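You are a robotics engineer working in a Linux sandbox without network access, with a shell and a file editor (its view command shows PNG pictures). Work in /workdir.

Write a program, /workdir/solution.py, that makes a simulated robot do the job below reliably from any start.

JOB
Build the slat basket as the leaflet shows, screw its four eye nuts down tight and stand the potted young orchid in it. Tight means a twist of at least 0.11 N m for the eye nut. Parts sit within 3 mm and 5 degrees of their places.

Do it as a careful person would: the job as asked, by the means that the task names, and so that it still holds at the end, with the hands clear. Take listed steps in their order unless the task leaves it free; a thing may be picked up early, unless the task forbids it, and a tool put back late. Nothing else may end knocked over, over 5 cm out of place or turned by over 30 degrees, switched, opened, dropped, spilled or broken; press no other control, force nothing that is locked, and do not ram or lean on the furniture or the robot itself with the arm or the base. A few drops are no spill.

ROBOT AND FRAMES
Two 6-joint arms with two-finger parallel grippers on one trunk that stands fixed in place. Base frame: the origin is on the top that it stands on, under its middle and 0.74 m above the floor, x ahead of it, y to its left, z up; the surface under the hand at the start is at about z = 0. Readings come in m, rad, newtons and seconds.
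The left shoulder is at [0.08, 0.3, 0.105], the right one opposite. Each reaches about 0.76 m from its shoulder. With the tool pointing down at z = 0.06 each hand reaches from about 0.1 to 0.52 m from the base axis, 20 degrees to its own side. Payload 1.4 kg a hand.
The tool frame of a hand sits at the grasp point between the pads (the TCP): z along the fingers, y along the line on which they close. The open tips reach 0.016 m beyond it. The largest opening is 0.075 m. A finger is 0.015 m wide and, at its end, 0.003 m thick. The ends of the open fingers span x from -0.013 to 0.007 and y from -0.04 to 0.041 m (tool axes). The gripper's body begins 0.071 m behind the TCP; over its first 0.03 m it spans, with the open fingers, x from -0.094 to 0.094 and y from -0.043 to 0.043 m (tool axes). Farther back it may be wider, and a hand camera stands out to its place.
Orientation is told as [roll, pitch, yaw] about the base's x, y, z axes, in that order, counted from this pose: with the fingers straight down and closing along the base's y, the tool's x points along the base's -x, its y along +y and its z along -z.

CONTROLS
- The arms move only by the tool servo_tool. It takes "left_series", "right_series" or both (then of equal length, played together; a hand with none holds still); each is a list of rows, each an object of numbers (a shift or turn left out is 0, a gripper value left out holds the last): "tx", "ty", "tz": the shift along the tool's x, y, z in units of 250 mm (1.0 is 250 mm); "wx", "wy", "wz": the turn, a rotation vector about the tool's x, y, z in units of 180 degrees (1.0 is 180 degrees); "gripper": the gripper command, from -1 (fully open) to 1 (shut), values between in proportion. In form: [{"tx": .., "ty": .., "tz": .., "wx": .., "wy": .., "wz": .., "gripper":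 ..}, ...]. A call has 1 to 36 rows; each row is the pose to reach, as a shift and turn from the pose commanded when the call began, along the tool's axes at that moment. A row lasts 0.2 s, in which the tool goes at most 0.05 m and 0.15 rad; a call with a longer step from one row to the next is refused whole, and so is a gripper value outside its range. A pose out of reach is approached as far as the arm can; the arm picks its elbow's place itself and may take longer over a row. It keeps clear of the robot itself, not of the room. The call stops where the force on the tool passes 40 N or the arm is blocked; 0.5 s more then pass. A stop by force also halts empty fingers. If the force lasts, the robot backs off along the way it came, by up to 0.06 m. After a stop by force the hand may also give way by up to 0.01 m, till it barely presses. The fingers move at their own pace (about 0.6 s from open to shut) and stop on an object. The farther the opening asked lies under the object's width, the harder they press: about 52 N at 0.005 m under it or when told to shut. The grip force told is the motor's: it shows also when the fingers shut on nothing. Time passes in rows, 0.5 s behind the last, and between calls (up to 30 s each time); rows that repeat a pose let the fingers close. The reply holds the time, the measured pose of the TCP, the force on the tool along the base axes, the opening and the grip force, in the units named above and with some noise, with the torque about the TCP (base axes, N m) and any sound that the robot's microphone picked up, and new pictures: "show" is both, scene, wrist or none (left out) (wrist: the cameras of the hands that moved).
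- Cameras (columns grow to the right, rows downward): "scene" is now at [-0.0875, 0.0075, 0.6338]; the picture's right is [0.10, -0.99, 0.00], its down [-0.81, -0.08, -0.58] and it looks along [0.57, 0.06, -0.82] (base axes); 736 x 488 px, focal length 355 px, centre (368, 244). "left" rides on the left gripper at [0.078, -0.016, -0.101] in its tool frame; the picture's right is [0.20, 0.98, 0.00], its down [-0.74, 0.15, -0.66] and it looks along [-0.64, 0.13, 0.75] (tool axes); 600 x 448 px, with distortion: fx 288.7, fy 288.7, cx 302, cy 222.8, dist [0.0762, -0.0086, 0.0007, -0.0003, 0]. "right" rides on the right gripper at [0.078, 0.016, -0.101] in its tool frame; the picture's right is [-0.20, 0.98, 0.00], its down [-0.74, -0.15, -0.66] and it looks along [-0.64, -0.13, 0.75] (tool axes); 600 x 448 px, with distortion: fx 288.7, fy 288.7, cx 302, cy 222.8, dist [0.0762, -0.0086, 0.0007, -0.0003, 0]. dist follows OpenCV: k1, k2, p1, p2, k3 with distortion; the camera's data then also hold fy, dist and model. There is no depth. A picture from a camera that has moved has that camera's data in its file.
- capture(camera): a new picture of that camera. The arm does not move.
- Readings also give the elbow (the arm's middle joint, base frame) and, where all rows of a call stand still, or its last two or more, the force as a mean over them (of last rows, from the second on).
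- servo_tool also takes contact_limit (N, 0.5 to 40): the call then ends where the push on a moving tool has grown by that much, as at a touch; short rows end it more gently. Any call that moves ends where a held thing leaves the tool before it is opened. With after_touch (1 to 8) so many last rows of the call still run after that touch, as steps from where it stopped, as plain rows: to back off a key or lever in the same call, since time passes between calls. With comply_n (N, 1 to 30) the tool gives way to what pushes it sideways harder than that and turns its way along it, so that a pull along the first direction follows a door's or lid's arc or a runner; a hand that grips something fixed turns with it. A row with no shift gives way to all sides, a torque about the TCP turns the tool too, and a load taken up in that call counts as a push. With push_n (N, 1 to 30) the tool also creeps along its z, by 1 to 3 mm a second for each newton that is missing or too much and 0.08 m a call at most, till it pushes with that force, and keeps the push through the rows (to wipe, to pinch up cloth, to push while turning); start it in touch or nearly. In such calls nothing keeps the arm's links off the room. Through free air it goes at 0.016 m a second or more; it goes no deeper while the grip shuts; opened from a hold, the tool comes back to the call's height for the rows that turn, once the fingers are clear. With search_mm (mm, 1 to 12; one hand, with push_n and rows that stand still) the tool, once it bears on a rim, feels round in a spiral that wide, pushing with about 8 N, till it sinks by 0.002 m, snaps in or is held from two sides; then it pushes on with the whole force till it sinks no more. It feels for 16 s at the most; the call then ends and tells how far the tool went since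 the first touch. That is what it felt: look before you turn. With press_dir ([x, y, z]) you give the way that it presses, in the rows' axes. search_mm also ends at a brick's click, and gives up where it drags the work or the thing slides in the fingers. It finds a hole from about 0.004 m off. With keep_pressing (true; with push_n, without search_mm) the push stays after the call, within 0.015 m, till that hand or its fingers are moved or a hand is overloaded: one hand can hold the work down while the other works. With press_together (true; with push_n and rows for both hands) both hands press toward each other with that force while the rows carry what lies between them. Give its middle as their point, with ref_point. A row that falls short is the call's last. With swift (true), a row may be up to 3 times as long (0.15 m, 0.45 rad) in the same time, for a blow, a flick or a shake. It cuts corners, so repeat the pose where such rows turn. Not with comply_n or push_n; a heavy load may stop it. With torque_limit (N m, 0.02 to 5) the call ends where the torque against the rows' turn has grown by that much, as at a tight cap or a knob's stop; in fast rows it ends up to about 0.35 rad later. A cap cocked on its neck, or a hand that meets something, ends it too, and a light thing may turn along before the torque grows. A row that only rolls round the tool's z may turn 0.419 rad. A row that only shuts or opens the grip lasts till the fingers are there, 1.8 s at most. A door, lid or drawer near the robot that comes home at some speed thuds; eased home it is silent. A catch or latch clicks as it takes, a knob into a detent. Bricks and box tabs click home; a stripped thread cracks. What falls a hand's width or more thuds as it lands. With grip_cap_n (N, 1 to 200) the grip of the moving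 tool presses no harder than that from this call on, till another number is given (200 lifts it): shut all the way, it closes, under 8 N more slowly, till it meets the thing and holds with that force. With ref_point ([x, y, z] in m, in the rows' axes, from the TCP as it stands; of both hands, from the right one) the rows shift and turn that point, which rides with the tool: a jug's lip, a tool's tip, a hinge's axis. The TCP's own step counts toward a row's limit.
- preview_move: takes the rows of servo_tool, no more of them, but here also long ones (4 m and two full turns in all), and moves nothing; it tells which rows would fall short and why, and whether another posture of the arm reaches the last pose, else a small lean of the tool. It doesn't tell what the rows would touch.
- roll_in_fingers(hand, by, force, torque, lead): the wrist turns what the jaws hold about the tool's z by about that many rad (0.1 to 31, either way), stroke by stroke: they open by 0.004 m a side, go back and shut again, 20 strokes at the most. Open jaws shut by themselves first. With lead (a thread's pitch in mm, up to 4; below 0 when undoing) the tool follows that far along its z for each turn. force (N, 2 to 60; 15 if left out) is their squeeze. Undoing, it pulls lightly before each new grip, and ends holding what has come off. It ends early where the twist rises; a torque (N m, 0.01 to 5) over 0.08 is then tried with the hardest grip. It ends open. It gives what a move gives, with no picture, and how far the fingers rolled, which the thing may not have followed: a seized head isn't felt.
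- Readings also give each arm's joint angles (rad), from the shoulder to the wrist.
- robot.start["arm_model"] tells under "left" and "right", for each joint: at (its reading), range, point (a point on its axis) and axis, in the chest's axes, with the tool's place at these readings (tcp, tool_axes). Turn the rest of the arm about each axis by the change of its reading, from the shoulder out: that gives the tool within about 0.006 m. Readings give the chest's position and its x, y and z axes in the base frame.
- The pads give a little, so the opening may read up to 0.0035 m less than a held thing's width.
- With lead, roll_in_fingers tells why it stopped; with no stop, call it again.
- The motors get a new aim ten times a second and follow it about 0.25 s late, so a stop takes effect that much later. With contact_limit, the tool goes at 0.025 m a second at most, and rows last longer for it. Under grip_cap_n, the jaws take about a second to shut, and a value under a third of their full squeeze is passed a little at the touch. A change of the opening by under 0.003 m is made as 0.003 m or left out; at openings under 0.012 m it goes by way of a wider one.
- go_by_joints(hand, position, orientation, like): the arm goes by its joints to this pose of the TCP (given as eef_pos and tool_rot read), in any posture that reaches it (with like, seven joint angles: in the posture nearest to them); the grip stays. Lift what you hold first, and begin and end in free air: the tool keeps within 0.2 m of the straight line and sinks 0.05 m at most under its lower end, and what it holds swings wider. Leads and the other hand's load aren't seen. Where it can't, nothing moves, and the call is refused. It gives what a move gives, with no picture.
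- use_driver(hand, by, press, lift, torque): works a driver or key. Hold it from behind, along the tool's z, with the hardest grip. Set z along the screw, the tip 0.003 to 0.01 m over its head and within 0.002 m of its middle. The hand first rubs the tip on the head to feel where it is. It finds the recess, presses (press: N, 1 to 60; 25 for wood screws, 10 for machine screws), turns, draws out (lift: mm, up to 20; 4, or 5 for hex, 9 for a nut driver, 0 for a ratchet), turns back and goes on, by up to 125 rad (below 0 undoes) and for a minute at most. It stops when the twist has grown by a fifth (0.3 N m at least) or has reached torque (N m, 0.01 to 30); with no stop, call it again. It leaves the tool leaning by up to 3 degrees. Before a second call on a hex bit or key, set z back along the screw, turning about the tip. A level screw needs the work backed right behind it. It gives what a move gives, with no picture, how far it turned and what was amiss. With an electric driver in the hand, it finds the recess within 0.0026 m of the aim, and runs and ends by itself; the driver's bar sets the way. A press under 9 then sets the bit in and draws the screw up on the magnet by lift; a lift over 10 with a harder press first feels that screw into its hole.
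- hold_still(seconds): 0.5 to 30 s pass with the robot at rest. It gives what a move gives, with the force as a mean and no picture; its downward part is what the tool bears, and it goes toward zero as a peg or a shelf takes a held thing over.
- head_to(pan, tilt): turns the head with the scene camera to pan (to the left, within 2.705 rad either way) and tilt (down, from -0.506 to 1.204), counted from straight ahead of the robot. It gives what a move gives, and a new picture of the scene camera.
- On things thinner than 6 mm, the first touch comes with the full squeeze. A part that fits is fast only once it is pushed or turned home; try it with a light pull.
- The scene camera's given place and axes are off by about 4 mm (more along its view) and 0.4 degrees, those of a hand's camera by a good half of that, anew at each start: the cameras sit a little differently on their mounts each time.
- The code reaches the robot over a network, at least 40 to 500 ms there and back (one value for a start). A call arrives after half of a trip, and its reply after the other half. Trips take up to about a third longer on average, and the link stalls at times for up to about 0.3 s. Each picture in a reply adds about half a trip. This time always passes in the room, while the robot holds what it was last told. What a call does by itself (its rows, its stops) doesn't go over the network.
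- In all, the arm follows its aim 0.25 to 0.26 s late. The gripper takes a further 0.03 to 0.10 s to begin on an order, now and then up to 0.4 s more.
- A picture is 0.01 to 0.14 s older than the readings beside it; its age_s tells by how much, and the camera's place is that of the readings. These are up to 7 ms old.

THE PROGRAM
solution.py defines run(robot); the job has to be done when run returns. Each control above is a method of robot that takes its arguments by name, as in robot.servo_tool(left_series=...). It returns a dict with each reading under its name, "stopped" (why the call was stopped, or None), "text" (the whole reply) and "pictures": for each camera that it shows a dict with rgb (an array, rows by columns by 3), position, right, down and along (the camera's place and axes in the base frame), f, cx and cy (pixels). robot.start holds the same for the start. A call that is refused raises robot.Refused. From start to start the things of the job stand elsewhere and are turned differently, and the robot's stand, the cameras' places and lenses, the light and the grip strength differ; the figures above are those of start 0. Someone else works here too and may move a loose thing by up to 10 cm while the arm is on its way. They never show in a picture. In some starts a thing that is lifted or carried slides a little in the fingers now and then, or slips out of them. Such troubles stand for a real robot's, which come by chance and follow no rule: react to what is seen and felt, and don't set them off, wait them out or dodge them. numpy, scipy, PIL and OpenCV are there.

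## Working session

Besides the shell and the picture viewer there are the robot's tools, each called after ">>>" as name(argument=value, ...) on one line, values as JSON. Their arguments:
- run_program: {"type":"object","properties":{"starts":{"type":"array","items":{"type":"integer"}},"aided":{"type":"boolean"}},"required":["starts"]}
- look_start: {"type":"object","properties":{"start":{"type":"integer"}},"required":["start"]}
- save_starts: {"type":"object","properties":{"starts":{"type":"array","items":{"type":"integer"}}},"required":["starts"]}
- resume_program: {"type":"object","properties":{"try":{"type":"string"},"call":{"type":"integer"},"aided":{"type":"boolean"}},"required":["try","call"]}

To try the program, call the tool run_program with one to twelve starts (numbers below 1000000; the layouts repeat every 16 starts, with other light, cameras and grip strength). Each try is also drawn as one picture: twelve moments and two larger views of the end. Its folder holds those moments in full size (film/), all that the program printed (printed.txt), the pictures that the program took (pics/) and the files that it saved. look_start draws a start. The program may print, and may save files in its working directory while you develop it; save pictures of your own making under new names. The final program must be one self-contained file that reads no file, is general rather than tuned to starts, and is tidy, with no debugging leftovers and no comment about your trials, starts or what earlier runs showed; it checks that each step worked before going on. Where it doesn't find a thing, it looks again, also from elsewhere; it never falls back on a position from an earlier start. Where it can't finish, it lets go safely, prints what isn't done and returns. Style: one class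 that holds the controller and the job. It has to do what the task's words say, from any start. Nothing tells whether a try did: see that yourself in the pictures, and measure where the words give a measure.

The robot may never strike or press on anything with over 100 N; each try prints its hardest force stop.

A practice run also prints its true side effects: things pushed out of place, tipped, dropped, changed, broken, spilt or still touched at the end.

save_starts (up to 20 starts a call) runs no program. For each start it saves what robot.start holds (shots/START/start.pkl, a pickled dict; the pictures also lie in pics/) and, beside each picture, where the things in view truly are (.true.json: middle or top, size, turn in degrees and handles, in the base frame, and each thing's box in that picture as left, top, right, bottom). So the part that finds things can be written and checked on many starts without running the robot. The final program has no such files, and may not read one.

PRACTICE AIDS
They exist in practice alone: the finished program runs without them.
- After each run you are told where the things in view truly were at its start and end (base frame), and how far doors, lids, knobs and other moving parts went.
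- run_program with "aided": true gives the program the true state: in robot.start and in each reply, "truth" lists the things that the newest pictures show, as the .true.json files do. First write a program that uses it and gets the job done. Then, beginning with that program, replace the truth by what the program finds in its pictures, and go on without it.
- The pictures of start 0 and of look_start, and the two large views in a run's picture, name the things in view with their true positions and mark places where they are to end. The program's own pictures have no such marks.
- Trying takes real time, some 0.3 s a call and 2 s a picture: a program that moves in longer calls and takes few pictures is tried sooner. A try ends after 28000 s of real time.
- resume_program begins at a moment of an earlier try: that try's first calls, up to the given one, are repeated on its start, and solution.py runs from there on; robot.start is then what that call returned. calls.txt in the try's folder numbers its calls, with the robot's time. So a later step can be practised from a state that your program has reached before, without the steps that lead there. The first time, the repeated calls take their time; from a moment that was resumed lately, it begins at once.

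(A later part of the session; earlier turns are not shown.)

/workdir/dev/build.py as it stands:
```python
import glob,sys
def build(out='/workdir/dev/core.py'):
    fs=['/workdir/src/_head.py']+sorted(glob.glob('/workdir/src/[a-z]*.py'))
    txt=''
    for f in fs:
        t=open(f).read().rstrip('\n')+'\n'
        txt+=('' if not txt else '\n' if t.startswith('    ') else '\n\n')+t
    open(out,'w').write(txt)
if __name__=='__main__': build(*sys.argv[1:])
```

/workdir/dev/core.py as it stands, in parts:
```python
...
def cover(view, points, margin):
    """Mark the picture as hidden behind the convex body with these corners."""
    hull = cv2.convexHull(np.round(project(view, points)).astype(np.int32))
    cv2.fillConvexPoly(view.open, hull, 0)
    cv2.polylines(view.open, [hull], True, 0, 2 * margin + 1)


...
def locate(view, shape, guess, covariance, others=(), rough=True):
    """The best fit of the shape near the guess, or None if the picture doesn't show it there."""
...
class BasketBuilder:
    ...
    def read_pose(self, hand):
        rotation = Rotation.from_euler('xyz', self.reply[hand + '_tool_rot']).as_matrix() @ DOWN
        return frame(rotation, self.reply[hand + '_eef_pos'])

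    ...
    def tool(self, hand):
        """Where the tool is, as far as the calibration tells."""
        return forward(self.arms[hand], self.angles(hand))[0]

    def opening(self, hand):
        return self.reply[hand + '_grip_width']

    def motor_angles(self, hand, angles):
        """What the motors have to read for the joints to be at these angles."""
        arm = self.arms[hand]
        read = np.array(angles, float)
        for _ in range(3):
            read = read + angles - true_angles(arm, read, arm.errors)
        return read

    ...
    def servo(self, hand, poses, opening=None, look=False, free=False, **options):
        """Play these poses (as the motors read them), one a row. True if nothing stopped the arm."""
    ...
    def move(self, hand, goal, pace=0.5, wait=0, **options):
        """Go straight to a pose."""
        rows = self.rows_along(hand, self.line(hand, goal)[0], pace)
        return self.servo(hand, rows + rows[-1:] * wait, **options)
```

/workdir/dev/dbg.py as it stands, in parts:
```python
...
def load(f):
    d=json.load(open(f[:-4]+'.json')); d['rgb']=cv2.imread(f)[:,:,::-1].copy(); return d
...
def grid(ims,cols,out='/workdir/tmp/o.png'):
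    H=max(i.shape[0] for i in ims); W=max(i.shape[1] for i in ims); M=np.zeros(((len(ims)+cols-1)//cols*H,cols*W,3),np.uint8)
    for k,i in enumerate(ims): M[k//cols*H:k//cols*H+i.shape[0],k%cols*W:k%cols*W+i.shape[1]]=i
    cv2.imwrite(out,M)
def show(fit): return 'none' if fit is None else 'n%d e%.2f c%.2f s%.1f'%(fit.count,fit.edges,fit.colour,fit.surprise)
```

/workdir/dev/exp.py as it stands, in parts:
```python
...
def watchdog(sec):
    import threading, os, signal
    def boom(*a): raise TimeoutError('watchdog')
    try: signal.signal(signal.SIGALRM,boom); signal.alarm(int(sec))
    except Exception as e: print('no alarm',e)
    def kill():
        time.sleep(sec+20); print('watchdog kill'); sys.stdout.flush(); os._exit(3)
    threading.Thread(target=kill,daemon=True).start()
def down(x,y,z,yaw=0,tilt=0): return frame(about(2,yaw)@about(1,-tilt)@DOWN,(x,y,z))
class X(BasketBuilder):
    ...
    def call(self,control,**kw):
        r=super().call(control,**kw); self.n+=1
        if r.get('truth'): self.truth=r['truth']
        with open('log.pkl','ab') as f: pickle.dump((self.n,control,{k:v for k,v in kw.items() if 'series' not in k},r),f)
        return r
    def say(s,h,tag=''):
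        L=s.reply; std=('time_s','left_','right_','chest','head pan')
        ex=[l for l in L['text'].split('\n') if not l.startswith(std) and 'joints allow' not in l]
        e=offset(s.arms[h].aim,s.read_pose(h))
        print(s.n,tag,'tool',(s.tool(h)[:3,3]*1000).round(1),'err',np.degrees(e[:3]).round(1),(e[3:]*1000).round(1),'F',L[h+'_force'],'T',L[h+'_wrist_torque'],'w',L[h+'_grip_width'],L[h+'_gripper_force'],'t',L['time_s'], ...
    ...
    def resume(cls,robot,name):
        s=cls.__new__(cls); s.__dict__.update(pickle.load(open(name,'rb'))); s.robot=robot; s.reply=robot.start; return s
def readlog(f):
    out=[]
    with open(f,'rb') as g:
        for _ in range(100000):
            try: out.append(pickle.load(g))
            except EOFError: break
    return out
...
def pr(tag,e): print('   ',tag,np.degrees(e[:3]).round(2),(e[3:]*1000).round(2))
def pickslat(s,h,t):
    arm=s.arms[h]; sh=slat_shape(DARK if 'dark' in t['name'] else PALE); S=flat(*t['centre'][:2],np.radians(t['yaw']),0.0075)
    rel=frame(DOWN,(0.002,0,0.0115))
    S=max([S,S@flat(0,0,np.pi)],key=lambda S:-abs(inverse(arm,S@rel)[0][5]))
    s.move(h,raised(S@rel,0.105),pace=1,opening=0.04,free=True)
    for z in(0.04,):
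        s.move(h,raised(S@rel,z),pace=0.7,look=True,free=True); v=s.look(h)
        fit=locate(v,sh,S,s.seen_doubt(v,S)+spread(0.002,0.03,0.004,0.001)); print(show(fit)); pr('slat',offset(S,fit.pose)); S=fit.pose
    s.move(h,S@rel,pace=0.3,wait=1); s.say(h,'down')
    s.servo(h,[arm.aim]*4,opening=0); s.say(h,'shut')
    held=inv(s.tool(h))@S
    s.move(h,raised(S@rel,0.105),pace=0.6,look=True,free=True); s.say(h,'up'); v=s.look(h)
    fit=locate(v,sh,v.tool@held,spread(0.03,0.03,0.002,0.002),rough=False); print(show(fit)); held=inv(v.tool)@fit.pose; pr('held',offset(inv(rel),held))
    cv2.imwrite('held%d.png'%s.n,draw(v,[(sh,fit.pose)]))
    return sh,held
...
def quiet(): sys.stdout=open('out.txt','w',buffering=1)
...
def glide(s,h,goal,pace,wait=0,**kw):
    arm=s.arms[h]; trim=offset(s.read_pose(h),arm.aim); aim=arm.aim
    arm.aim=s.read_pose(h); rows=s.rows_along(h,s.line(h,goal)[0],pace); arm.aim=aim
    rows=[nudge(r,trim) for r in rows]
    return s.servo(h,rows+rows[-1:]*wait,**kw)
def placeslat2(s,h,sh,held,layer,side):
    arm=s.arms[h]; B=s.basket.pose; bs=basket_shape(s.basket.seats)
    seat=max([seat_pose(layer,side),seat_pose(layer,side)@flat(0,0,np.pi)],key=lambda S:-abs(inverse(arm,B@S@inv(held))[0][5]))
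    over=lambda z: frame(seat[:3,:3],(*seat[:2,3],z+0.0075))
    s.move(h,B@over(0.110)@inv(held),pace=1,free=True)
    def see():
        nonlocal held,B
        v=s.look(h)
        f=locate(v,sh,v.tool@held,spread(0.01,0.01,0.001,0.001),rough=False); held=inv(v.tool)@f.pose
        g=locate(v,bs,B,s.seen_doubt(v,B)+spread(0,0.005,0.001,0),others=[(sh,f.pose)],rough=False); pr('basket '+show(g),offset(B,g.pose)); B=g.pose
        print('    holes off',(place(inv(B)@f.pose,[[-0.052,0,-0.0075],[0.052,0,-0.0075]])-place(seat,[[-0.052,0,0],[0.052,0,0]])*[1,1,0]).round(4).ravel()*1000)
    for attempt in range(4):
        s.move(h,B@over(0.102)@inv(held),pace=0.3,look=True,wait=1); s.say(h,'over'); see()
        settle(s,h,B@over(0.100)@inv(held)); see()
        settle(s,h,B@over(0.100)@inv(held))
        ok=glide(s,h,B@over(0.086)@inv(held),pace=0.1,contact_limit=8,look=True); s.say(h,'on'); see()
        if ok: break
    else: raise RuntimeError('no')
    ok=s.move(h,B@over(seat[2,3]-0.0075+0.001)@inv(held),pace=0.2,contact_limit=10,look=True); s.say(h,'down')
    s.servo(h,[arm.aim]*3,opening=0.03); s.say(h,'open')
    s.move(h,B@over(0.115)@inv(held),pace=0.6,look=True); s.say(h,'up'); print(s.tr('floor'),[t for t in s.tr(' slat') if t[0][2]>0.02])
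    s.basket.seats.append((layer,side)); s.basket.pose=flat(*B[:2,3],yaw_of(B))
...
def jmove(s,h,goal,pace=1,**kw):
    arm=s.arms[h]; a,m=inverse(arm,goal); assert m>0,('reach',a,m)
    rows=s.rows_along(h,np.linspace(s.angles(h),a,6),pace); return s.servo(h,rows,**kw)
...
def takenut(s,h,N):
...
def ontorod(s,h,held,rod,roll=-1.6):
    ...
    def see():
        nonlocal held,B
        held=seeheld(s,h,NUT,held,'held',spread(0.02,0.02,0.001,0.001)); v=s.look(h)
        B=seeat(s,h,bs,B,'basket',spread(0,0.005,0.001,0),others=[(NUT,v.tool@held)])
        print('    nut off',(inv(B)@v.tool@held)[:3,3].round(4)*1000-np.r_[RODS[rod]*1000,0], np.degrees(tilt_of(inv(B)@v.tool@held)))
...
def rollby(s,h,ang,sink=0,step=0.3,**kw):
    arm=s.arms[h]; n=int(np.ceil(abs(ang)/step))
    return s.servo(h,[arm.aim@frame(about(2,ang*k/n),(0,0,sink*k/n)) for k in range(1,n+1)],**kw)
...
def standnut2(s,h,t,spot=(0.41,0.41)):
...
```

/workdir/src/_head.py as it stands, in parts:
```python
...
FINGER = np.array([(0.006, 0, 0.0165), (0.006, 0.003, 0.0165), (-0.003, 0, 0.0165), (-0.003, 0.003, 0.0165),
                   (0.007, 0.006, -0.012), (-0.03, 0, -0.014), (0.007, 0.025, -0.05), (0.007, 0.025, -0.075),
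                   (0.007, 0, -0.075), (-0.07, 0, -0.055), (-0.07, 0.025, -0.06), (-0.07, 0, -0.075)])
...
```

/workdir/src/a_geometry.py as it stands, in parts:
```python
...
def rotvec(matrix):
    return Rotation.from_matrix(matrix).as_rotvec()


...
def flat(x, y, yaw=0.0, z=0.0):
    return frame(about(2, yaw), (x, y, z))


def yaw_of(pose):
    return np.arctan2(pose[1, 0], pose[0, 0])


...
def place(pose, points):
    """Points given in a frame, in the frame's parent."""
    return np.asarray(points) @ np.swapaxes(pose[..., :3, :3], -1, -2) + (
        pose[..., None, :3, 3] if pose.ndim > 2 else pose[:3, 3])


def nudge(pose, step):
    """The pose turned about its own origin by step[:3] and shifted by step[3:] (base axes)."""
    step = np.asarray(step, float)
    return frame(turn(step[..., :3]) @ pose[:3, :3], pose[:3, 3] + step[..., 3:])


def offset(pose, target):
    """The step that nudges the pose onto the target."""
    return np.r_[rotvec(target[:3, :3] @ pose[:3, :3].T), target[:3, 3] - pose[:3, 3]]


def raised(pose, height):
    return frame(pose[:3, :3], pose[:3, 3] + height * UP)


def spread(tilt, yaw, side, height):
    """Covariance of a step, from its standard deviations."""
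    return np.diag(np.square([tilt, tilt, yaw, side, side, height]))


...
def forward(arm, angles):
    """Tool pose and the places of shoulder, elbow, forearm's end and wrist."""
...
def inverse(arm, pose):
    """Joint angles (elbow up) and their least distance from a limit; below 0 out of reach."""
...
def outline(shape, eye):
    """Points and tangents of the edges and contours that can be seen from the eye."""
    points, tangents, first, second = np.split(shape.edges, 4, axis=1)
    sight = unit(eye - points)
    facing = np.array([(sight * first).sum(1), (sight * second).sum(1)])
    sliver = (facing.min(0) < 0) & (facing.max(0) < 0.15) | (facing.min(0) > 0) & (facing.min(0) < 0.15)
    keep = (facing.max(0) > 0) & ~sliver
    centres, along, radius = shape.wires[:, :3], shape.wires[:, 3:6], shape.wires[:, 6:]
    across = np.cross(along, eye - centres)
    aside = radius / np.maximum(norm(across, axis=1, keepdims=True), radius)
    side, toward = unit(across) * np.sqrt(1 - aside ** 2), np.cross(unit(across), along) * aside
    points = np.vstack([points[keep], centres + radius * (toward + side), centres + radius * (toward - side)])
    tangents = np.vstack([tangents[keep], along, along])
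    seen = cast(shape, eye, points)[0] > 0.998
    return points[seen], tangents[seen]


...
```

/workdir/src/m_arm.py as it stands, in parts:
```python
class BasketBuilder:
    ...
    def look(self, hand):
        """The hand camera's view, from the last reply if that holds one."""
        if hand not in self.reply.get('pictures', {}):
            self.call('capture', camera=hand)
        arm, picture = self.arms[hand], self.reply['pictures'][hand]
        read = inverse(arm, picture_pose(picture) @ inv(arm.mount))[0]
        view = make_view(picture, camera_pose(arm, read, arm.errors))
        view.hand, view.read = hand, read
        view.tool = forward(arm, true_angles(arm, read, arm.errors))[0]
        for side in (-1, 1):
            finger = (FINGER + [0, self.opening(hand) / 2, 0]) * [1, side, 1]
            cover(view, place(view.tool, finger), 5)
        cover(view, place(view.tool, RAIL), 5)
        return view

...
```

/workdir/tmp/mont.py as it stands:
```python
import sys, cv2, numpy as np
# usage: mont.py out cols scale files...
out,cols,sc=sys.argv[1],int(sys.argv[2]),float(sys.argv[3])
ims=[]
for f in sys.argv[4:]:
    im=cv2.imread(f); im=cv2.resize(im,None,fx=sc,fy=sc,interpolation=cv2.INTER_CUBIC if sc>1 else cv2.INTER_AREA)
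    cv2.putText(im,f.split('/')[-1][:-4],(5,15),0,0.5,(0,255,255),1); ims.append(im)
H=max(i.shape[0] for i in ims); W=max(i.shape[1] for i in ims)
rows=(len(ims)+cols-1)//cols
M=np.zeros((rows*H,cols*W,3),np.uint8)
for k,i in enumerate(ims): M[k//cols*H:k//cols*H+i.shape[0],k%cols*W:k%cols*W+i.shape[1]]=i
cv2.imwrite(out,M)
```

View /workdir/tmp/o.png

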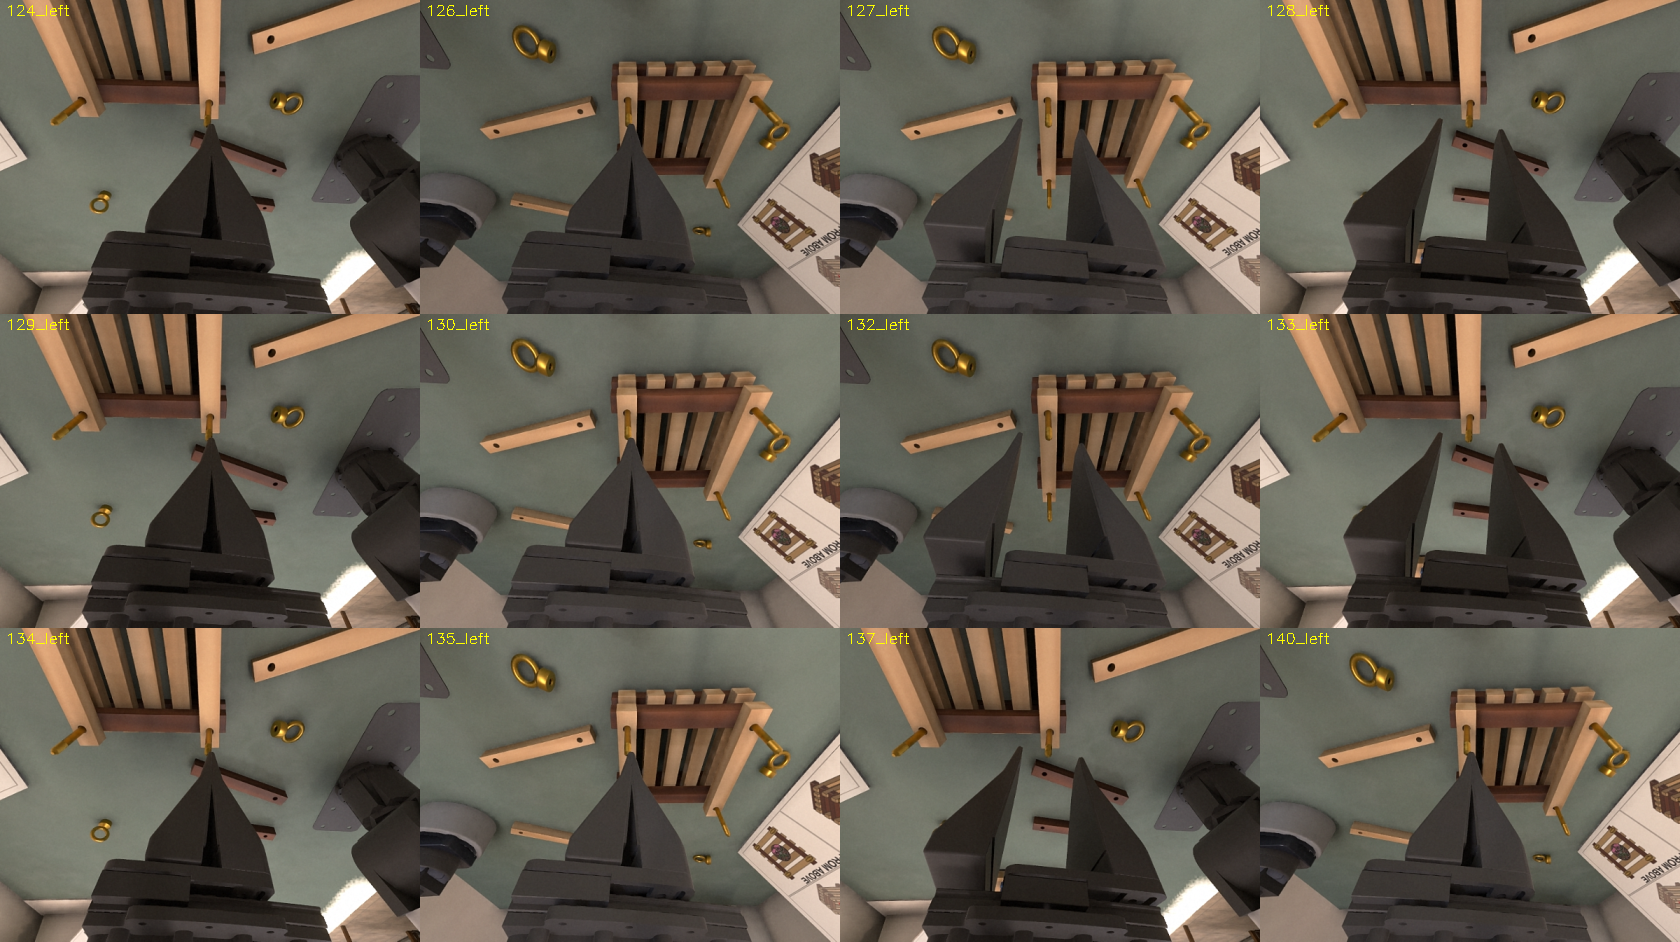

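```bash
cd /workdir
cat >> dev/exp.py <<'EOF'
def motorpose(s,h,poses):
    arm=s.arms[h]; return forward(arm,s.motor_angles(h,inverse(arm,np.array(poses))[0]))[0]
def raw(s,h,poses,grips,look=False,**kw):
    arm=s.arms[h]; rows=[]
    for step,g in zip(inv(arm.aim)@np.array(poses),grips):
        values=np.r_[step[:3,3]/0.25,rotvec(step[:3,:3])/np.pi]
        rows.append(dict(zip(('tx','ty','tz','wx','wy','wz'),values.tolist())))
        if g is not None: rows[-1]['gripper']=float(1-2*g/WIDEST)
    r=s.call('servo_tool',**{h+'_series':rows},show='wrist' if look else 'none',**kw)
    arm.aim=s.read_pose(h) if r['stopped'] else poses[-1]
    return not r['stopped']
EOF
cat > solution.py <<'EOF'
import sys; sys.path.insert(0,'/workdir/dev')
from exp import *
def run(robot):
    watchdog(1200); quiet()
    s=X.resume(robot,'/workdir/runs/009_start9/state53.pkl'); h='left'; arm=s.arms[h]
    T=json.load(open('/workdir/shots/9/pics/000_scene.true.json'))['things']
    def near(T,x,y): return min(T,key=lambda t:np.hypot(t['centre'][0]-x,t['centre'][1]-y))
    for xy,layer,side in[((0.222,0.302),2,-1),((0.222,0.396),2,1),((0.163,0.153),3,1),((0.14,-0.033),3,-1)]:
        t=near(T,*xy)
        for k in range(3):
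            try: sh,held=pickslat(s,h,t); break
            except AttributeError:
                print('missed'); s.move(h,raised(s.tool(h),0.135-s.tool(h)[2,3]),opening=0.04,look=True,wait=1)
                t=near([u for u in s.truth if u['name']==t['name'] and u['centre'][2]<0.012],*xy); print(t)
        placeslat2(s,h,sh,held,layer,side)
    print('=========')
    N=standnut2(s,h,near(T,0.172,0.04))
    held=takenut(s,h,N)
    rod=int(np.argmin(norm(place(s.basket.pose,np.c_[RODS,[0]*4])[:,:2]-[0.27,0.21],axis=1)))
    held=ontorod(s,h,held,rod,roll=1.6)
    def tr(): print('     ',[t for t in s.tr('nut') if t[0][2]>0.05],s.tr('floor'))
    N=s.tool(h)@held; N=flat(*N[:2,3],yaw_of(N),N[2,3]-0.001); n=8
    for k in range(18):
        P=motorpose(s,h,[N@flat(0,0,-np.pi*i/n*0.999,-0.0004*i/n)@inv(held) for i in range(1,n+1)])
        try: ok=raw(s,h,P,[None]*n,look=k%3==0,torque_limit=0.15)
        except robot.Refused as e:
            print('refused',e); ok=raw(s,h,P,[None]*n,look=k%3==0,torque_limit=0.15,swift=True)
        s.say(h,'turned %d'%k); tr()
        if not ok: break
        N=raised(N,-0.0004)
        Q=motorpose(s,h,[N@flat(0,0,-np.pi*i/n*0.999)@inv(held) for i in range(n-1,-1,-1)])
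        raw(s,h,[arm.aim]+list(Q)+[Q[-1]]*2,[0.038]*(n+2)+[0],swift=True,look=k==0); s.say(h,'again')
        if s.opening(h)<0.003 or s.opening(h)>0.008: break
    s.servo(h,[arm.aim]*3,look=True); s.say(h,'rest'); tr()
    for k in range(4):
        rollby(s,h,0.05,look=True); s.say(h,'more'); tr()
    s.servo(h,[arm.aim]*2,opening=0.038,look=True); s.say(h,'open'); tr()
    s.move(h,raised(s.tool(h),0.04),look=True); tr()
EOF
```

```text
(no output)
```

>>> resume_program(try="009_start9", call=53, aided=true)

```text
start 9: the program crashed; ended at 271 s after 79 calls; force stops 0; side effects: slat is still touched; picture: runs/020_start9/film.png
truly, at the start (base frame, m): slat basket floor middle [0.318, 0.162, 0.049], turned -86.0 degrees; dark slat middle [0.222, 0.396, 0.008], turned -9.0 degrees; dark slat middle [0.222, 0.302, 0.008], turned 159.0 degrees; pale slat middle [0.315, -0.005, 0.008], turned -56.0 degrees; pale slat middle [0.163, 0.153, 0.008], turned 17.0 degrees; dark slat middle [0.463, 0.366, 0.008], turned 82.0 degrees; dark slat middle [0.236, 0.49, 0.008], turned 13.0 degrees; pale slat middle [0.372, 0.312, 0.008], turned -123.0 degrees; pale slat middle [0.14, -0.033, 0.008], turned 156.0 degrees; potted young orchid middle [0.366, -0.266, 0.06], turned -27.0 degrees; eye nut middle [0.455, 0.134, 0.006], turned 154.0 degrees; eye nut middle [0.177, 0.229, 0.006], turned -105.0 degrees; eye nut middle [0.431, -0.125, 0.006], turned -80.0 degrees; eye nut middle [0.172, 0.04, 0.006], turned -5.0 degrees; slat basket leaflet middle [0.597, 0.113, 0.133], turned -91.0 degrees; blue mister middle [0.403, 0.562, 0.042], turned -90.0 degrees
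truly, at the end (base frame, m): slat basket floor middle [0.318, 0.156, 0.049], turned -89.0 degrees; dark slat middle [0.319, 0.104, 0.068], turned 1.0 degrees; dark slat middle [0.317, 0.208, 0.068], turned -179.0 degrees; pale slat middle [0.266, 0.155, 0.053], turned -89.0 degrees; pale slat middle [0.369, 0.157, 0.083], turned -89.0 degrees; dark slat middle [0.319, 0.105, 0.038], turned 1.0 degrees; dark slat middle [0.317, 0.208, 0.038], turned 1.0 degrees; pale slat middle [0.369, 0.156, 0.053], turned 91.0 degrees; pale slat middle [0.266, 0.156, 0.083], turned 91.0 degrees; potted young orchid middle [0.366, -0.266, 0.06], turned -27.0 degrees; eye nut middle [0.455, 0.134, 0.006], turned 154.0 degrees; eye nut middle [0.177, 0.229, 0.006], turned -105.0 degrees; eye nut middle [0.431, -0.125, 0.006], turned -80.0 degrees; eye nut middle [0.409, 0.428, 0.006], turned -163.0 degrees; blue mister middle [0.403, 0.562, 0.042], turned -90.0 degrees; blue mister middle [0.351, 0.562, 0.042], turned -90.0 degrees
Traceback (most recent call last):
  File "solution.py", line 17, in run
    N=standnut2(s,h,near(T,0.172,0.04))
  File "/workdir/dev/exp.py", line 236, in standnut2
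    s.move(h,back(s.tool(h),0.04),pace=0.4,look=True); print(s.tr('nut')); assert s.tr('nut')[-1][2]<5 or any(t[2]<5 for t in s.tr('nut'))
                                                                                  ^^^^^^^^^^^^^^^^^^^^^^^^^^^^^^^^^^^^^^^^^^^^^^^^^^^^^^^^
AssertionError
```

```bash
cd /workdir; R=$(ls -d runs/* | tail -1); sed -n '/=====/,$p' $R/out.txt | grep -v miss | cut -c1-300
```

```text
=========
    nut n133 e0.86 c0.97 s3.8 [-0.97  0.2  -0.69] [ 1.18 -0.87  1.09]
114 down tool [172.4  35.2  20.6] err [0.1 0.  0.1] [-0.1  0.3  0.6] F [-0.5, 0.9, 0.1] T [-0.04, 0.01, 0.03] w 0.05 0.0 t 229.2 
115 shut tool [172.6  34.9  20.2] err [ 0.  -0.1  0.2] [0.1 0.  0.2] F [-0.2, -0.7, -1.2] T [0.02, -0.01, 0.0] w 0.0251 53.2 t 231.1 
    held n109 e0.83 c0.98 s0.9 [ 0.17  1.46 -0.51] [ 0.34 -0.13 -0.17]
118 put tool [409.1 413.6  22.8] err [ 0.2  0.1 -0.2] [-0.1 -0.6  2.9] F [0.1, 0.2, 0.5] T [0.01, 0.01, 0.04] w 0.0251 53.4 t 242.1 
[([0.177, 0.229, 0.006], -105.0, 103, {}), ([0.431, -0.125, 0.006], -80.0, 103, {}), ([0.406, 0.41, 0.006], -164.0, 103, {})]
    lying n133 e0.79 c0.98 s1.1 [-0.03  0.05 -0.09] [-1.45  0.09 -1.23]
-1 33 [[ 0.216 -0.966  0.14   0.407]
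 [-0.81  -0.257 -0.526  0.418]
 [ 0.545  0.    -0.839  0.019]
 [ 0.     0.     0.     1.   ]]
    tilted n117 e0.79 c0.97 s3.9 [ 0.99  0.81 -2.05] [-1.48 -1.29 -3.65]
125 down tool [406.  416.4  17.7] err [0. 0. 0.] [0. 0. 0.] F [0.2, 1.3, 0.9] T [-0.01, -0.01, 0.01] w 0.0451 0.1 t 254.4 ["stopped in row 4 (left hand): the force on the tool changed by as much as was asked; the commanded pose now lies on the row's line, as far along as the tool got"]
    at [ 0.03 -0.03 -0.15] [-0.1  -0.17  2.04]
126 shut tool [405.9 416.4  17.7] err [-0.  -0.   0.1] [-0.1  0.   0. ] F [1.0, 0.7, 0.7] T [0.04, 0.05, -0.02] w 0.0251 52.8 t 256.3 
    held n97 e0.69 c0.94 s6.3 [2.57 0.98 1.05] [ 0.41 -1.76 -3.18]
    held n97 e0.72 c0.93 s0.7 [ 0.82  0.19 -0.52] [-0.17 -0.04 -1.23]
[([0.177, 0.229, 0.006], -105.0, 103, {}), ([0.431, -0.125, 0.006], -80.0, 103, {}), ([0.406, 0.41, 0.039], -162.0, 103, {})]
(array([0.0171, 0.1983, 2.1127, 0.4821, 0.8072, 1.092 ]), array(0.7287))
129 above tool [407.1 398.6  37.8] err [-0.4 -0.   0.1] [ 0.4 -0.6  0.2] F [0.1, -0.6, 0.3] T [-0.03, -0.02, 0.0] w 0.0 41.2 t 263.4 
[([0.177, 0.229, 0.006], -105.0, 103, {}), ([0.431, -0.125, 0.006], -80.0, 103, {}), ([0.407, 0.427, 0.006], -166.0, 103, {})]
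    NOT SEEN held
130 touch tool [406.8 398.5  27.3] err [-0.2 -0.  -0. ] [ 0.1 -0.7  0.6] F [-0.1, 1.0, 1.2] T [0.02, 0.01, -0.03] w 0.0 40.7 t 266.8 
[([0.177, 0.229, 0.006], -105.0, 103, {}), ([0.431, -0.125, 0.006], -80.0, 103, {}), ([0.408, 0.427, 0.006], -166.0, 103, {})] [ 0.4102  0.4092 -0.0019]
[([0.177, 0.229, 0.006], -105.0, 103, {}), ([0.431, -0.125, 0.006], -80.0, 103, {}), ([0.409, 0.428, 0.006], -163.0, 103, {})]
[([0.177, 0.229, 0.006], -105.0, 103, {}), ([0.431, -0.125, 0.006], -80.0, 103, {}), ([0.409, 0.428, 0.006], -163.0, 103, {})]
```

```bash
cd /workdir; R=$(ls -d runs/* | tail -1); grep -n "missed\|left the\|stopped" $R/out.txt | cut -c1-250; cat > tmp/b.py <<EOF
import sys; sys.path.insert(0,'/workdir/dev')
from exp import *
for n,c,kw,r in readlog('/workdir/$R/log.pkl'):
    if 126<=n<=129: print(n,c,kw,r['stopped'],r['left_grip_width'],[l for l in r['text'].split('\n') if 'stop' in l or 'sound' in l or 'heard' in l or 'left the' in l])
ims=[]
for f,c in (('$R/v126_held',(595,360)),('$R/v127_held',(595,360)),('runs/018_start9/v068_held',(595,360))):
    im=cv2.imread('/workdir/%s.png'%f); x,y=c
    ims.append(cv2.resize(im[y-100:y+100,x-100:x+100],None,fx=3,fy=3,interpolation=cv2.INTER_CUBIC))
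grid(ims,3)
EOF
python3 tmp/b.py
```

```text
110:125 down tool [406.  416.4  17.7] err [0. 0. 0.] [0. 0. 0.] F [0.2, 1.3, 0.9] T [-0.01, -0.01, 0.01] w 0.0451 0.1 t 254.4 ["stopped in row 4 (left hand): the force on the tool changed by as much as was asked; the commanded pose now lies on the ro
126 servo_tool {'show': 'wrist'} None 0.0251 []
127 servo_tool {'show': 'wrist'} None 0.0251 []
128 servo_tool {'show': 'none'} stopped in row 11 (left hand): the held thing left the tool; the commanded pose is now the measured one 0.0 ['stopped in row 11 (left hand): the held thing left the tool; the commanded pose is now the measured one']
129 servo_tool {'show': 'wrist'} None 0.0 []
```

View /workdir/tmp/o.png

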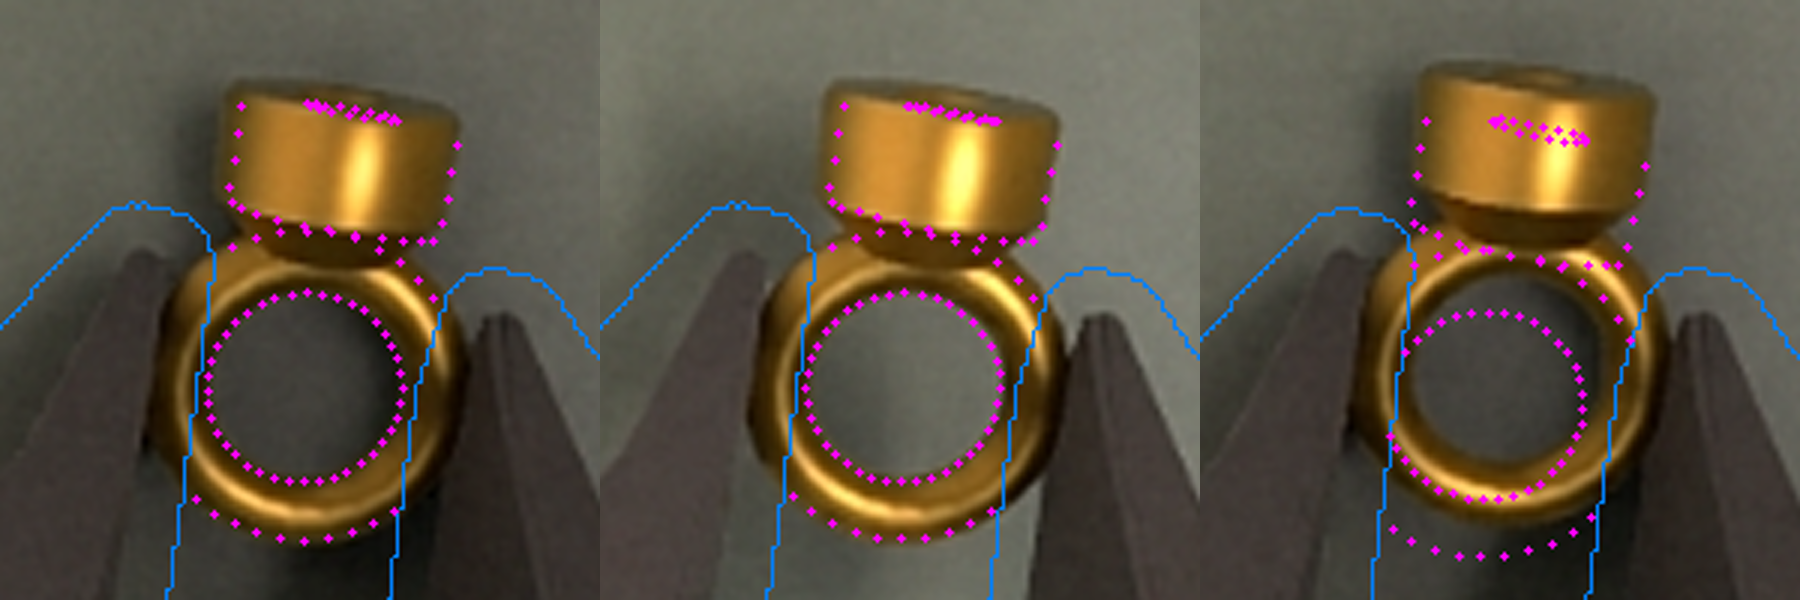

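```bash
cd /workdir; python3 - <<'EOF'
p='solution.py'; t=open(p).read()
t=t.replace("""    N=standnut2(s,h,near(T,0.172,0.04))
    held=takenut(s,h,N)
""","""    t=near(T,0.172,0.04)
    for k in range(4):
        try:
            N=standnut2(s,h,t); held=takenut(s,h,N); assert s.opening(h)>0.002; break
        except (AssertionError,AttributeError) as e:
            print('again',repr(e)); s.move(h,raised(s.tool(h),0.03),opening=0.05); jmove(s,h,down(0.36,0.38,0.13),look=True)
            t=near([u for u in s.truth if 'nut' in u['name']],0.4,0.4); print(t)
""")
open(p,'w').write(t)
p='src/a_geometry.py'; t=open(p).read()
t=t.replace("""    sliver = (facing.min(0) < 0) & (facing.max(0) < 0.15) | (facing.min(0) > 0) & (facing.min(0) < 0.15)
    keep = (facing.max(0) > 0) & ~sliver
""","""    least = np.where(second.any(1), facing.min(0), facing[0] - 0.15)
    keep = (facing.max(0) > 0) & ((least > 0.15) | (least < 0) & second.any(1))
""")
open(p,'w').write(t)
EOF
python3 dev/build.py
```

```text
(no output)
```

>>> resume_program(try="009_start9", call=53, aided=true)

```text
start 9: the program crashed; ended at 247 s after 73 calls; force stops 0; side effects: slat is still touched; picture: runs/021_start9/film.png
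truly, at the start (base frame, m): slat basket floor middle [0.318, 0.162, 0.049], turned -86.0 degrees; dark slat middle [0.222, 0.396, 0.008], turned -9.0 degrees; dark slat middle [0.222, 0.302, 0.008], turned 159.0 degrees; pale slat middle [0.315, -0.005, 0.008], turned -56.0 degrees; pale slat middle [0.163, 0.153, 0.008], turned 17.0 degrees; dark slat middle [0.463, 0.366, 0.008], turned 82.0 degrees; dark slat middle [0.236, 0.49, 0.008], turned 13.0 degrees; pale slat middle [0.372, 0.312, 0.008], turned -123.0 degrees; pale slat middle [0.14, -0.033, 0.008], turned 156.0 degrees; potted young orchid middle [0.366, -0.266, 0.06], turned -27.0 degrees; eye nut middle [0.455, 0.134, 0.006], turned 154.0 degrees; eye nut middle [0.177, 0.229, 0.006], turned -105.0 degrees; eye nut middle [0.431, -0.125, 0.006], turned -80.0 degrees; eye nut middle [0.172, 0.04, 0.006], turned -5.0 degrees; slat basket leaflet middle [0.597, 0.113, 0.133], turned -91.0 degrees; blue mister middle [0.403, 0.562, 0.042], turned -90.0 degrees
truly, at the end (base frame, m): slat basket floor middle [0.318, 0.16, 0.049], turned -87.0 degrees; dark slat middle [0.321, 0.108, 0.068], turned 3.0 degrees; dark slat middle [0.316, 0.212, 0.068], turned -177.0 degrees; pale slat middle [0.266, 0.157, 0.053], turned -87.0 degrees; pale slat middle [0.369, 0.163, 0.083], turned -87.0 degrees; dark slat middle [0.321, 0.109, 0.038], turned 3.0 degrees; dark slat middle [0.315, 0.212, 0.038], turned 3.0 degrees; pale slat middle [0.369, 0.163, 0.053], turned 93.0 degrees; pale slat middle [0.264, 0.156, 0.105], turned 93.0 degrees; potted young orchid middle [0.366, -0.266, 0.06], turned -27.0 degrees; eye nut middle [0.455, 0.134, 0.006], turned 154.0 degrees; eye nut middle [0.177, 0.229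, 0.006], turned -105.0 degrees; eye nut middle [0.431, -0.125, 0.006], turned -80.0 degrees; eye nut middle [0.172, 0.04, 0.006], turned -5.0 degrees; slat basket leaflet middle [0.597, 0.113, 0.133], turned -91.0 degrees
Traceback (most recent call last):
  File "solution.py", line 15, in run
    placeslat2(s,h,sh,held,layer,side)
    ~~~~~~~~~~^^^^^^^^^^^^^^^^^^^^^^^^
  File "/workdir/dev/exp.py", line 121, in placeslat2
    else: raise RuntimeError('no')
          ^^^^^^^^^^^^^^^^^^^^^^^^
RuntimeError: no
```

```bash
cd /workdir; R=$(ls -d runs/* | tail -1); grep -c missed $R/out.txt; sed -n '/=====/,$p' $R/out.txt | grep -v miss | cut -c1-300 | tail -n +20
```

```text
0
```

```bash
cd /workdir; R=$(ls -d runs/* | tail -1); tail -n 62 $R/out.txt | cut -c1-200; python3 tmp/mont.py tmp/o.png 2 1.5 $(ls $R/pics/*left.png | tail -2)
```

```text
    holes off [-0.4 -0.5 85.8 -0.4 -0.  85.9]
96 down tool [372.8 158.9  96.3] err [0.3 0.  0.1] [ 1.  -0.2  0.5] F [0.4, -0.1, 0.2] T [-0.01, -0.01, -0.01] w 0.0149 52.6 t 197.7 
97 open tool [372.7 158.7  95.9] err [-0.   0.1  0.1] [ 0.9 -0.4  0.2] F [0.4, -0.2, 0.4] T [0.01, 0.0, 0.0] w 0.03 0.1 t 199.6 
98 up tool [371.3 158.7 135.1] err [ 0.1  0.1 -0. ] [-0.7 -0.   0.4] F [-0.9, 0.7, 0.1] T [-0.03, -0.03, 0.02] w 0.03 0.1 t 200.8 
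[([0.318, 0.16, 0.049], -87.0, 0, {})] [([0.321, 0.108, 0.068], 3.0, 0, {}), ([0.316, 0.212, 0.068], -177.0, 0, {}), ([0.266, 0.157, 0.053], -87.0, 0, {}), ([0.369, 0.163, 0.083], -87.0, 0, {}), ([0.3
n63 e0.92 c0.96 s6.0
    slat [-0.14 -0.09 -0.36] [ 0.83 -0.17  2.76]
101 down tool [142.4 -34.   23. ] err [0.  0.2 0.4] [-0.2 -0.1  1.3] F [-0.1, -0.2, 0.3] T [-0.01, 0.02, -0.02] w 0.04 0.0 t 207.8 
102 shut tool [143.1 -33.7  22.7] err [ 0.1 -0.1  0.2] [0.5 0.2 1. ] F [-0.1, -0.4, 1.8] T [-0.01, -0.06, -0.02] w 0.0151 52.7 t 209.8 
103 up tool [142.6 -33.  126.1] err [-0.  -0.1 -0. ] [-0.   0.9 -0.7] F [-0.4, 1.5, -0.5] T [-0.02, 0.0, -0.04] w 0.0151 52.8 t 211.4 
n50 e0.78 c0.94 s4.1
    held [-2.62 -1.15  0.36] [-0.4   0.47  2.62]
105 over tool [266.7 157.8 124.9] err [ 0.2 -0.1  0.2] [-0.6  0.8  1.3] F [0.8, -1.2, -0.4] T [0.04, -0.01, 0.0] w 0.0151 53.1 t 215.9 
    basket n378 e0.86 c0.92 s1.6 [ 0.13 -0.03  0.29] [ 0.87 -0.56  0.08]
    holes off [ -1.9  -2.4 104.5  -1.9  -2.5 103.9]
      miss [-0.49  0.24 -0.04] [ 1.5  -2.29 -3.73]
      miss [ 0.04 -0.07 -0.14] [ 0.21 -0.4  -0.38]
    basket n373 e0.85 c0.91 s0.0 [-0.03 -0.02  0.04] [ 0.08 -0.06  0.05]
    holes off [  0.3  -1.6 101.4   0.3  -1.4 101. ]
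      miss [-0.33  0.18 -0.17] [ 0.33 -0.44 -0.67]
108 on tool [267.9 156.  118.1] err [0. 0. 0.] [0. 0. 0.] F [-0.7, 0.2, 0.3] T [0.03, -0.04, 0.04] w 0.0149 52.8 t 220.8 ["stopped in row 3 (left hand): the force on the tool changed by as much as was
    basket n372 e0.83 c0.92 s0.5 [0.09 0.   0.05] [ 0.03  0.01 -0.29]
    holes off [-0.4 -1.8 98.2 -0.4 -1.4 98.8]
109 over tool [269.5 153.3 120.9] err [-0.3  0.1 -0.2] [ 1.  -1.4 -0.8] F [0.7, -0.5, -0.3] T [0.02, 0.01, -0.01] w 0.0149 52.8 t 222.7 
    basket n366 e0.85 c0.94 s1.6 [ 0.04 -0.05 -0.22] [-0.59 -0.36  0.61]
    holes off [  2.2   0.7 100.9   2.1   0.5 101.9]
      miss [ 0.47 -0.2  -0.06] [-1.73  1.18 -0.69]
      miss [ 0.18 -0.21  0.28] [-0.56 -0.42 -0.  ]
      miss [0.17 0.13 0.33] [-0.25  0.01  0.06]
    basket n371 e0.83 c0.94 s0.1 [-0.02 -0.01 -0.09] [ 0.03 -0.44 -0.09]
    holes off [  0.4  -0.4 100.4   0.4  -0.9 100.9]
      miss [0.16 0.76 0.24] [-0.2  -0.3  -0.03]
      miss [-0.42  0.15 -0.29] [-0.3  -0.41 -1.45]
      miss [ 0.1  -0.1  -0.34] [0.2  0.05 0.39]
115 on tool [267.3 154.4 118. ] err [0. 0. 0.] [0. 0. 0.] F [-1.0, 0.8, -0.3] T [-0.04, 0.01, 0.03] w 0.0149 53.0 t 230.4 ["stopped in row 3 (left hand): the force on the tool changed by as much as wa
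    basket n368 e0.82 c0.93 s0.3 [0.05 0.04 0.21] [ 0.38  0.94 -0.12]
    holes off [ 1.2 -1.6 98.1  1.2 -2.  98.7]
116 over tool [268.7 155.  120.3] err [-0.2 -0.2 -0.2] [ 0.3  0.1 -1.8] F [-0.2, -0.1, -0.9] T [0.02, -0.01, 0.0] w 0.0149 53.2 t 232.7 
    basket n372 e0.83 c0.94 s0.1 [0.02 0.01 0.08] [-0.07  0.46 -0.13]
    holes off [  1.   -0.2 100.5   1.   -0.9 101.2]
      miss [0.28 0.13 0.29] [-0.36  0.28 -0.21]
    basket n372 e0.84 c0.94 s0.0 [ 0. -0.  0.] [ 0.01  0.   -0.01]
    holes off [  1.   -0.2 100.4   1.   -0.9 101.2]
      miss [0.3  0.06 0.28] [-0.39  0.28 -0.18]
117 on tool [267.1 155.  117.5] err [0. 0. 0.] [0. 0. 0.] F [-0.9, 0.5, -0.9] T [-0.01, 0.02, -0.03] w 0.0149 53.1 t 235.4 ["stopped in row 3 (left hand): the force on the tool changed by as much as w
    basket n368 e0.83 c0.92 s0.3 [-0.04 -0.01 -0.2 ] [-0.13 -1.22 -0.03]
    holes off [ 0.1 -1.7 97.4  0.1 -1.7 98.4]
118 over tool [268.5 154.6 121.5] err [-0.1  0.1  0. ] [ 0.3  0.4 -0.4] F [-0.5, 0.6, -0.2] T [-0.02, 0.02, -0.02] w 0.0149 52.6 t 237.3 
    basket n371 e0.84 c0.94 s0.5 [0.06 0.02 0.  ] [-0.37  0.56  0.25]
    holes off [  0.9  -0.4 101.4   0.9  -0.4 102.1]
      miss [ 0.28 -0.15 -0.04] [-0.65  0.07 -1.24]
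      miss [ 0.   -0.23  0.07] [-0.85  0.8  -0.84]
      miss [-0.51 -0.08  0.07] [-0.37 -0.48 -0.06]
      miss [ 0.05  0.18 -0.27] [-0.17 -0.61  0.32]
      miss [ 0.05  0.18 -0.15] [0.35 0.51 0.12]
    basket n373 e0.84 c0.93 s0.2 [-0.06  0.02 -0.01] [-0.25 -0.34 -0.1 ]
    holes off [  1.4  -0.6 101.    1.4  -0.4 101.5]
      miss [ 0.12  0.32 -0.18] [-0.67  0.31 -0.64]
      miss [-0.26 -0.22  0.21] [ 0.01 -0.08  0.01]
126 on tool [267.  154.8 118.3] err [0. 0. 0.] [0. 0. 0.] F [-0.5, 0.0, 0.0] T [-0.03, -0.03, -0.03] w 0.0149 53.1 t 247.0 ["stopped in row 3 (left hand): the force on the tool changed by as much as w
    basket n373 e0.82 c0.93 s0.7 [0.06 0.05 0.03] [-0.01 -0.1  -0.43]
    holes off [-0.  -1.4 98.9 -0.  -1.9 99.3]
```

View /workdir/tmp/o.png

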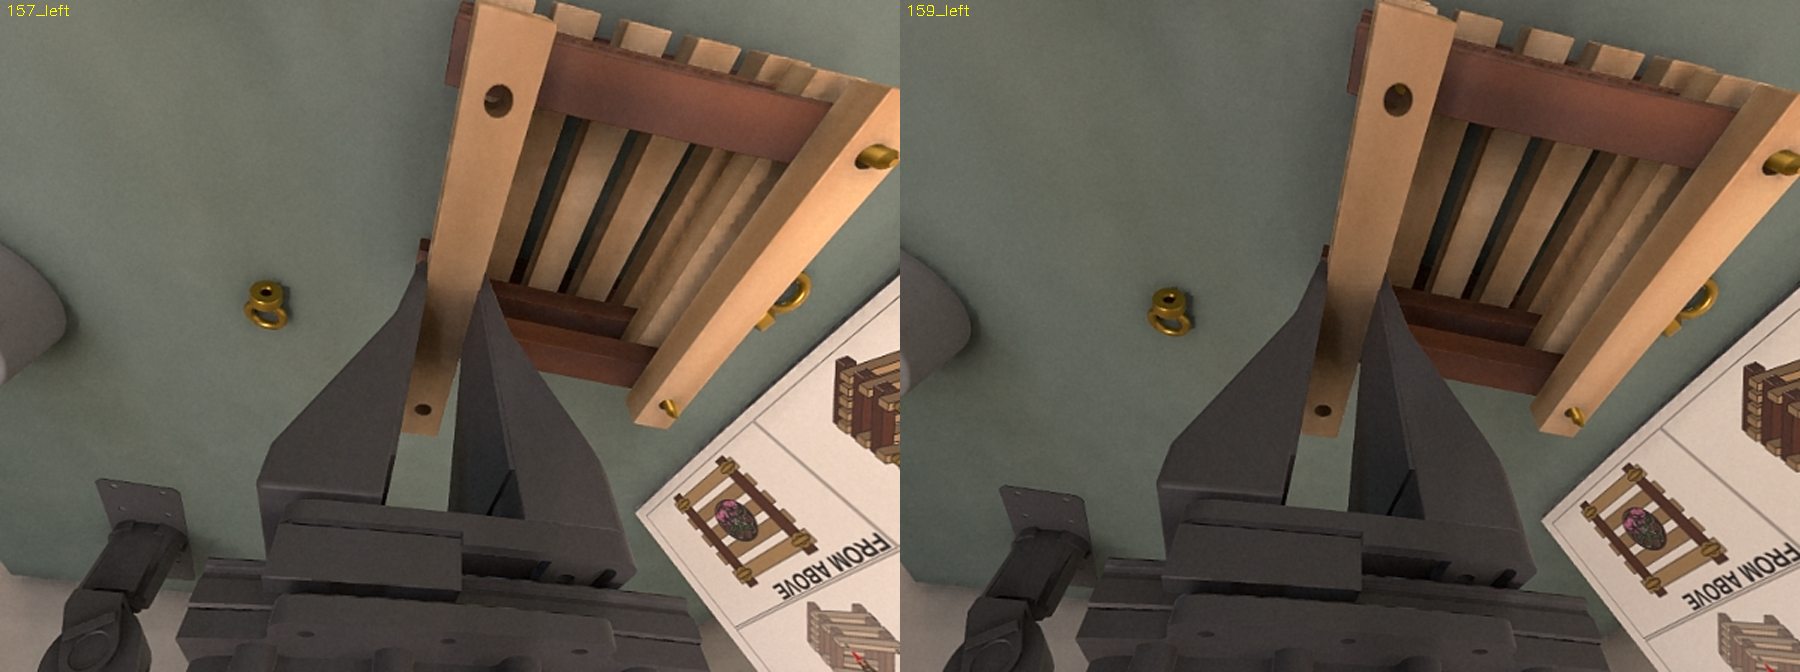

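```bash
cd /workdir
python3 - <<'EOF'
p='src/m_arm.py'; t=open(p).read()
t=t.replace("""            finger = (FINGER + [0, self.opening(hand) / 2, 0]) * [1, side, 1]
            cover(view, place(view.tool, finger), 5)""","""            finger = (FINGER + [0, self.opening(hand) / 2 + 0.001, 0]) * [1, side, 1]
            cover(view, place(view.tool, finger), 3)""")
open(p,'w').write(t)
p='dev/exp.py'; t=open(p).read()
t=t.replace("fit=locate(v,sh,v.tool@held,spread(0.03,0.03,0.002,0.002),rough=False); print(show(fit))","fit=locate(v,sh,v.tool@held,toolcov(v,[0.006,0.03,0.015,0.003,0.0015,0.002]),rough=False); print(show(fit))")
t=t.replace("f=locate(v,sh,v.tool@held,spread(0.01,0.01,0.001,0.001),rough=False); held=inv(v.tool)@f.pose\n        g=","f=locate(v,sh,v.tool@held,toolcov(v,[0.002,0.02,0.01,0.002,0.001,0.001]),rough=False); held=inv(v.tool)@f.pose\n        g=")
a=t.index("    for attempt in range(4):"); b=t.index("    else: raise RuntimeError('no')")
t=t[:a]+"""    s.move(h,B@over(0.103)@inv(held),pace=0.3,look=True,wait=1); s.say(h,'over'); see()
    glide(s,h,B@over(0.0995)@inv(held),pace=0.1)
    for attempt in range(8):
        miss=offset(s.tool(h),B@over(0.0985)@inv(held)); pr('miss',miss); miss[5]=max(miss[5],0) if attempt else 0
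        if attempt or norm(miss[3:5])>0.0005: s.servo(h,[nudge(arm.aim,miss)])
        ok=glide(s,h,B@over(0.086)@inv(held),pace=0.1,contact_limit=5,look=True); s.say(h,'on'); see()
        if ok: break
"""+t[b:]
t+='''
def toolcov(v,sig):
    R=np.kron(np.eye(2),v.tool[:3,:3]); return R@np.diag(np.square(sig))@R.T
'''
open(p,'w').write(t)
EOF
python3 dev/build.py
```

```text
(no output)
```

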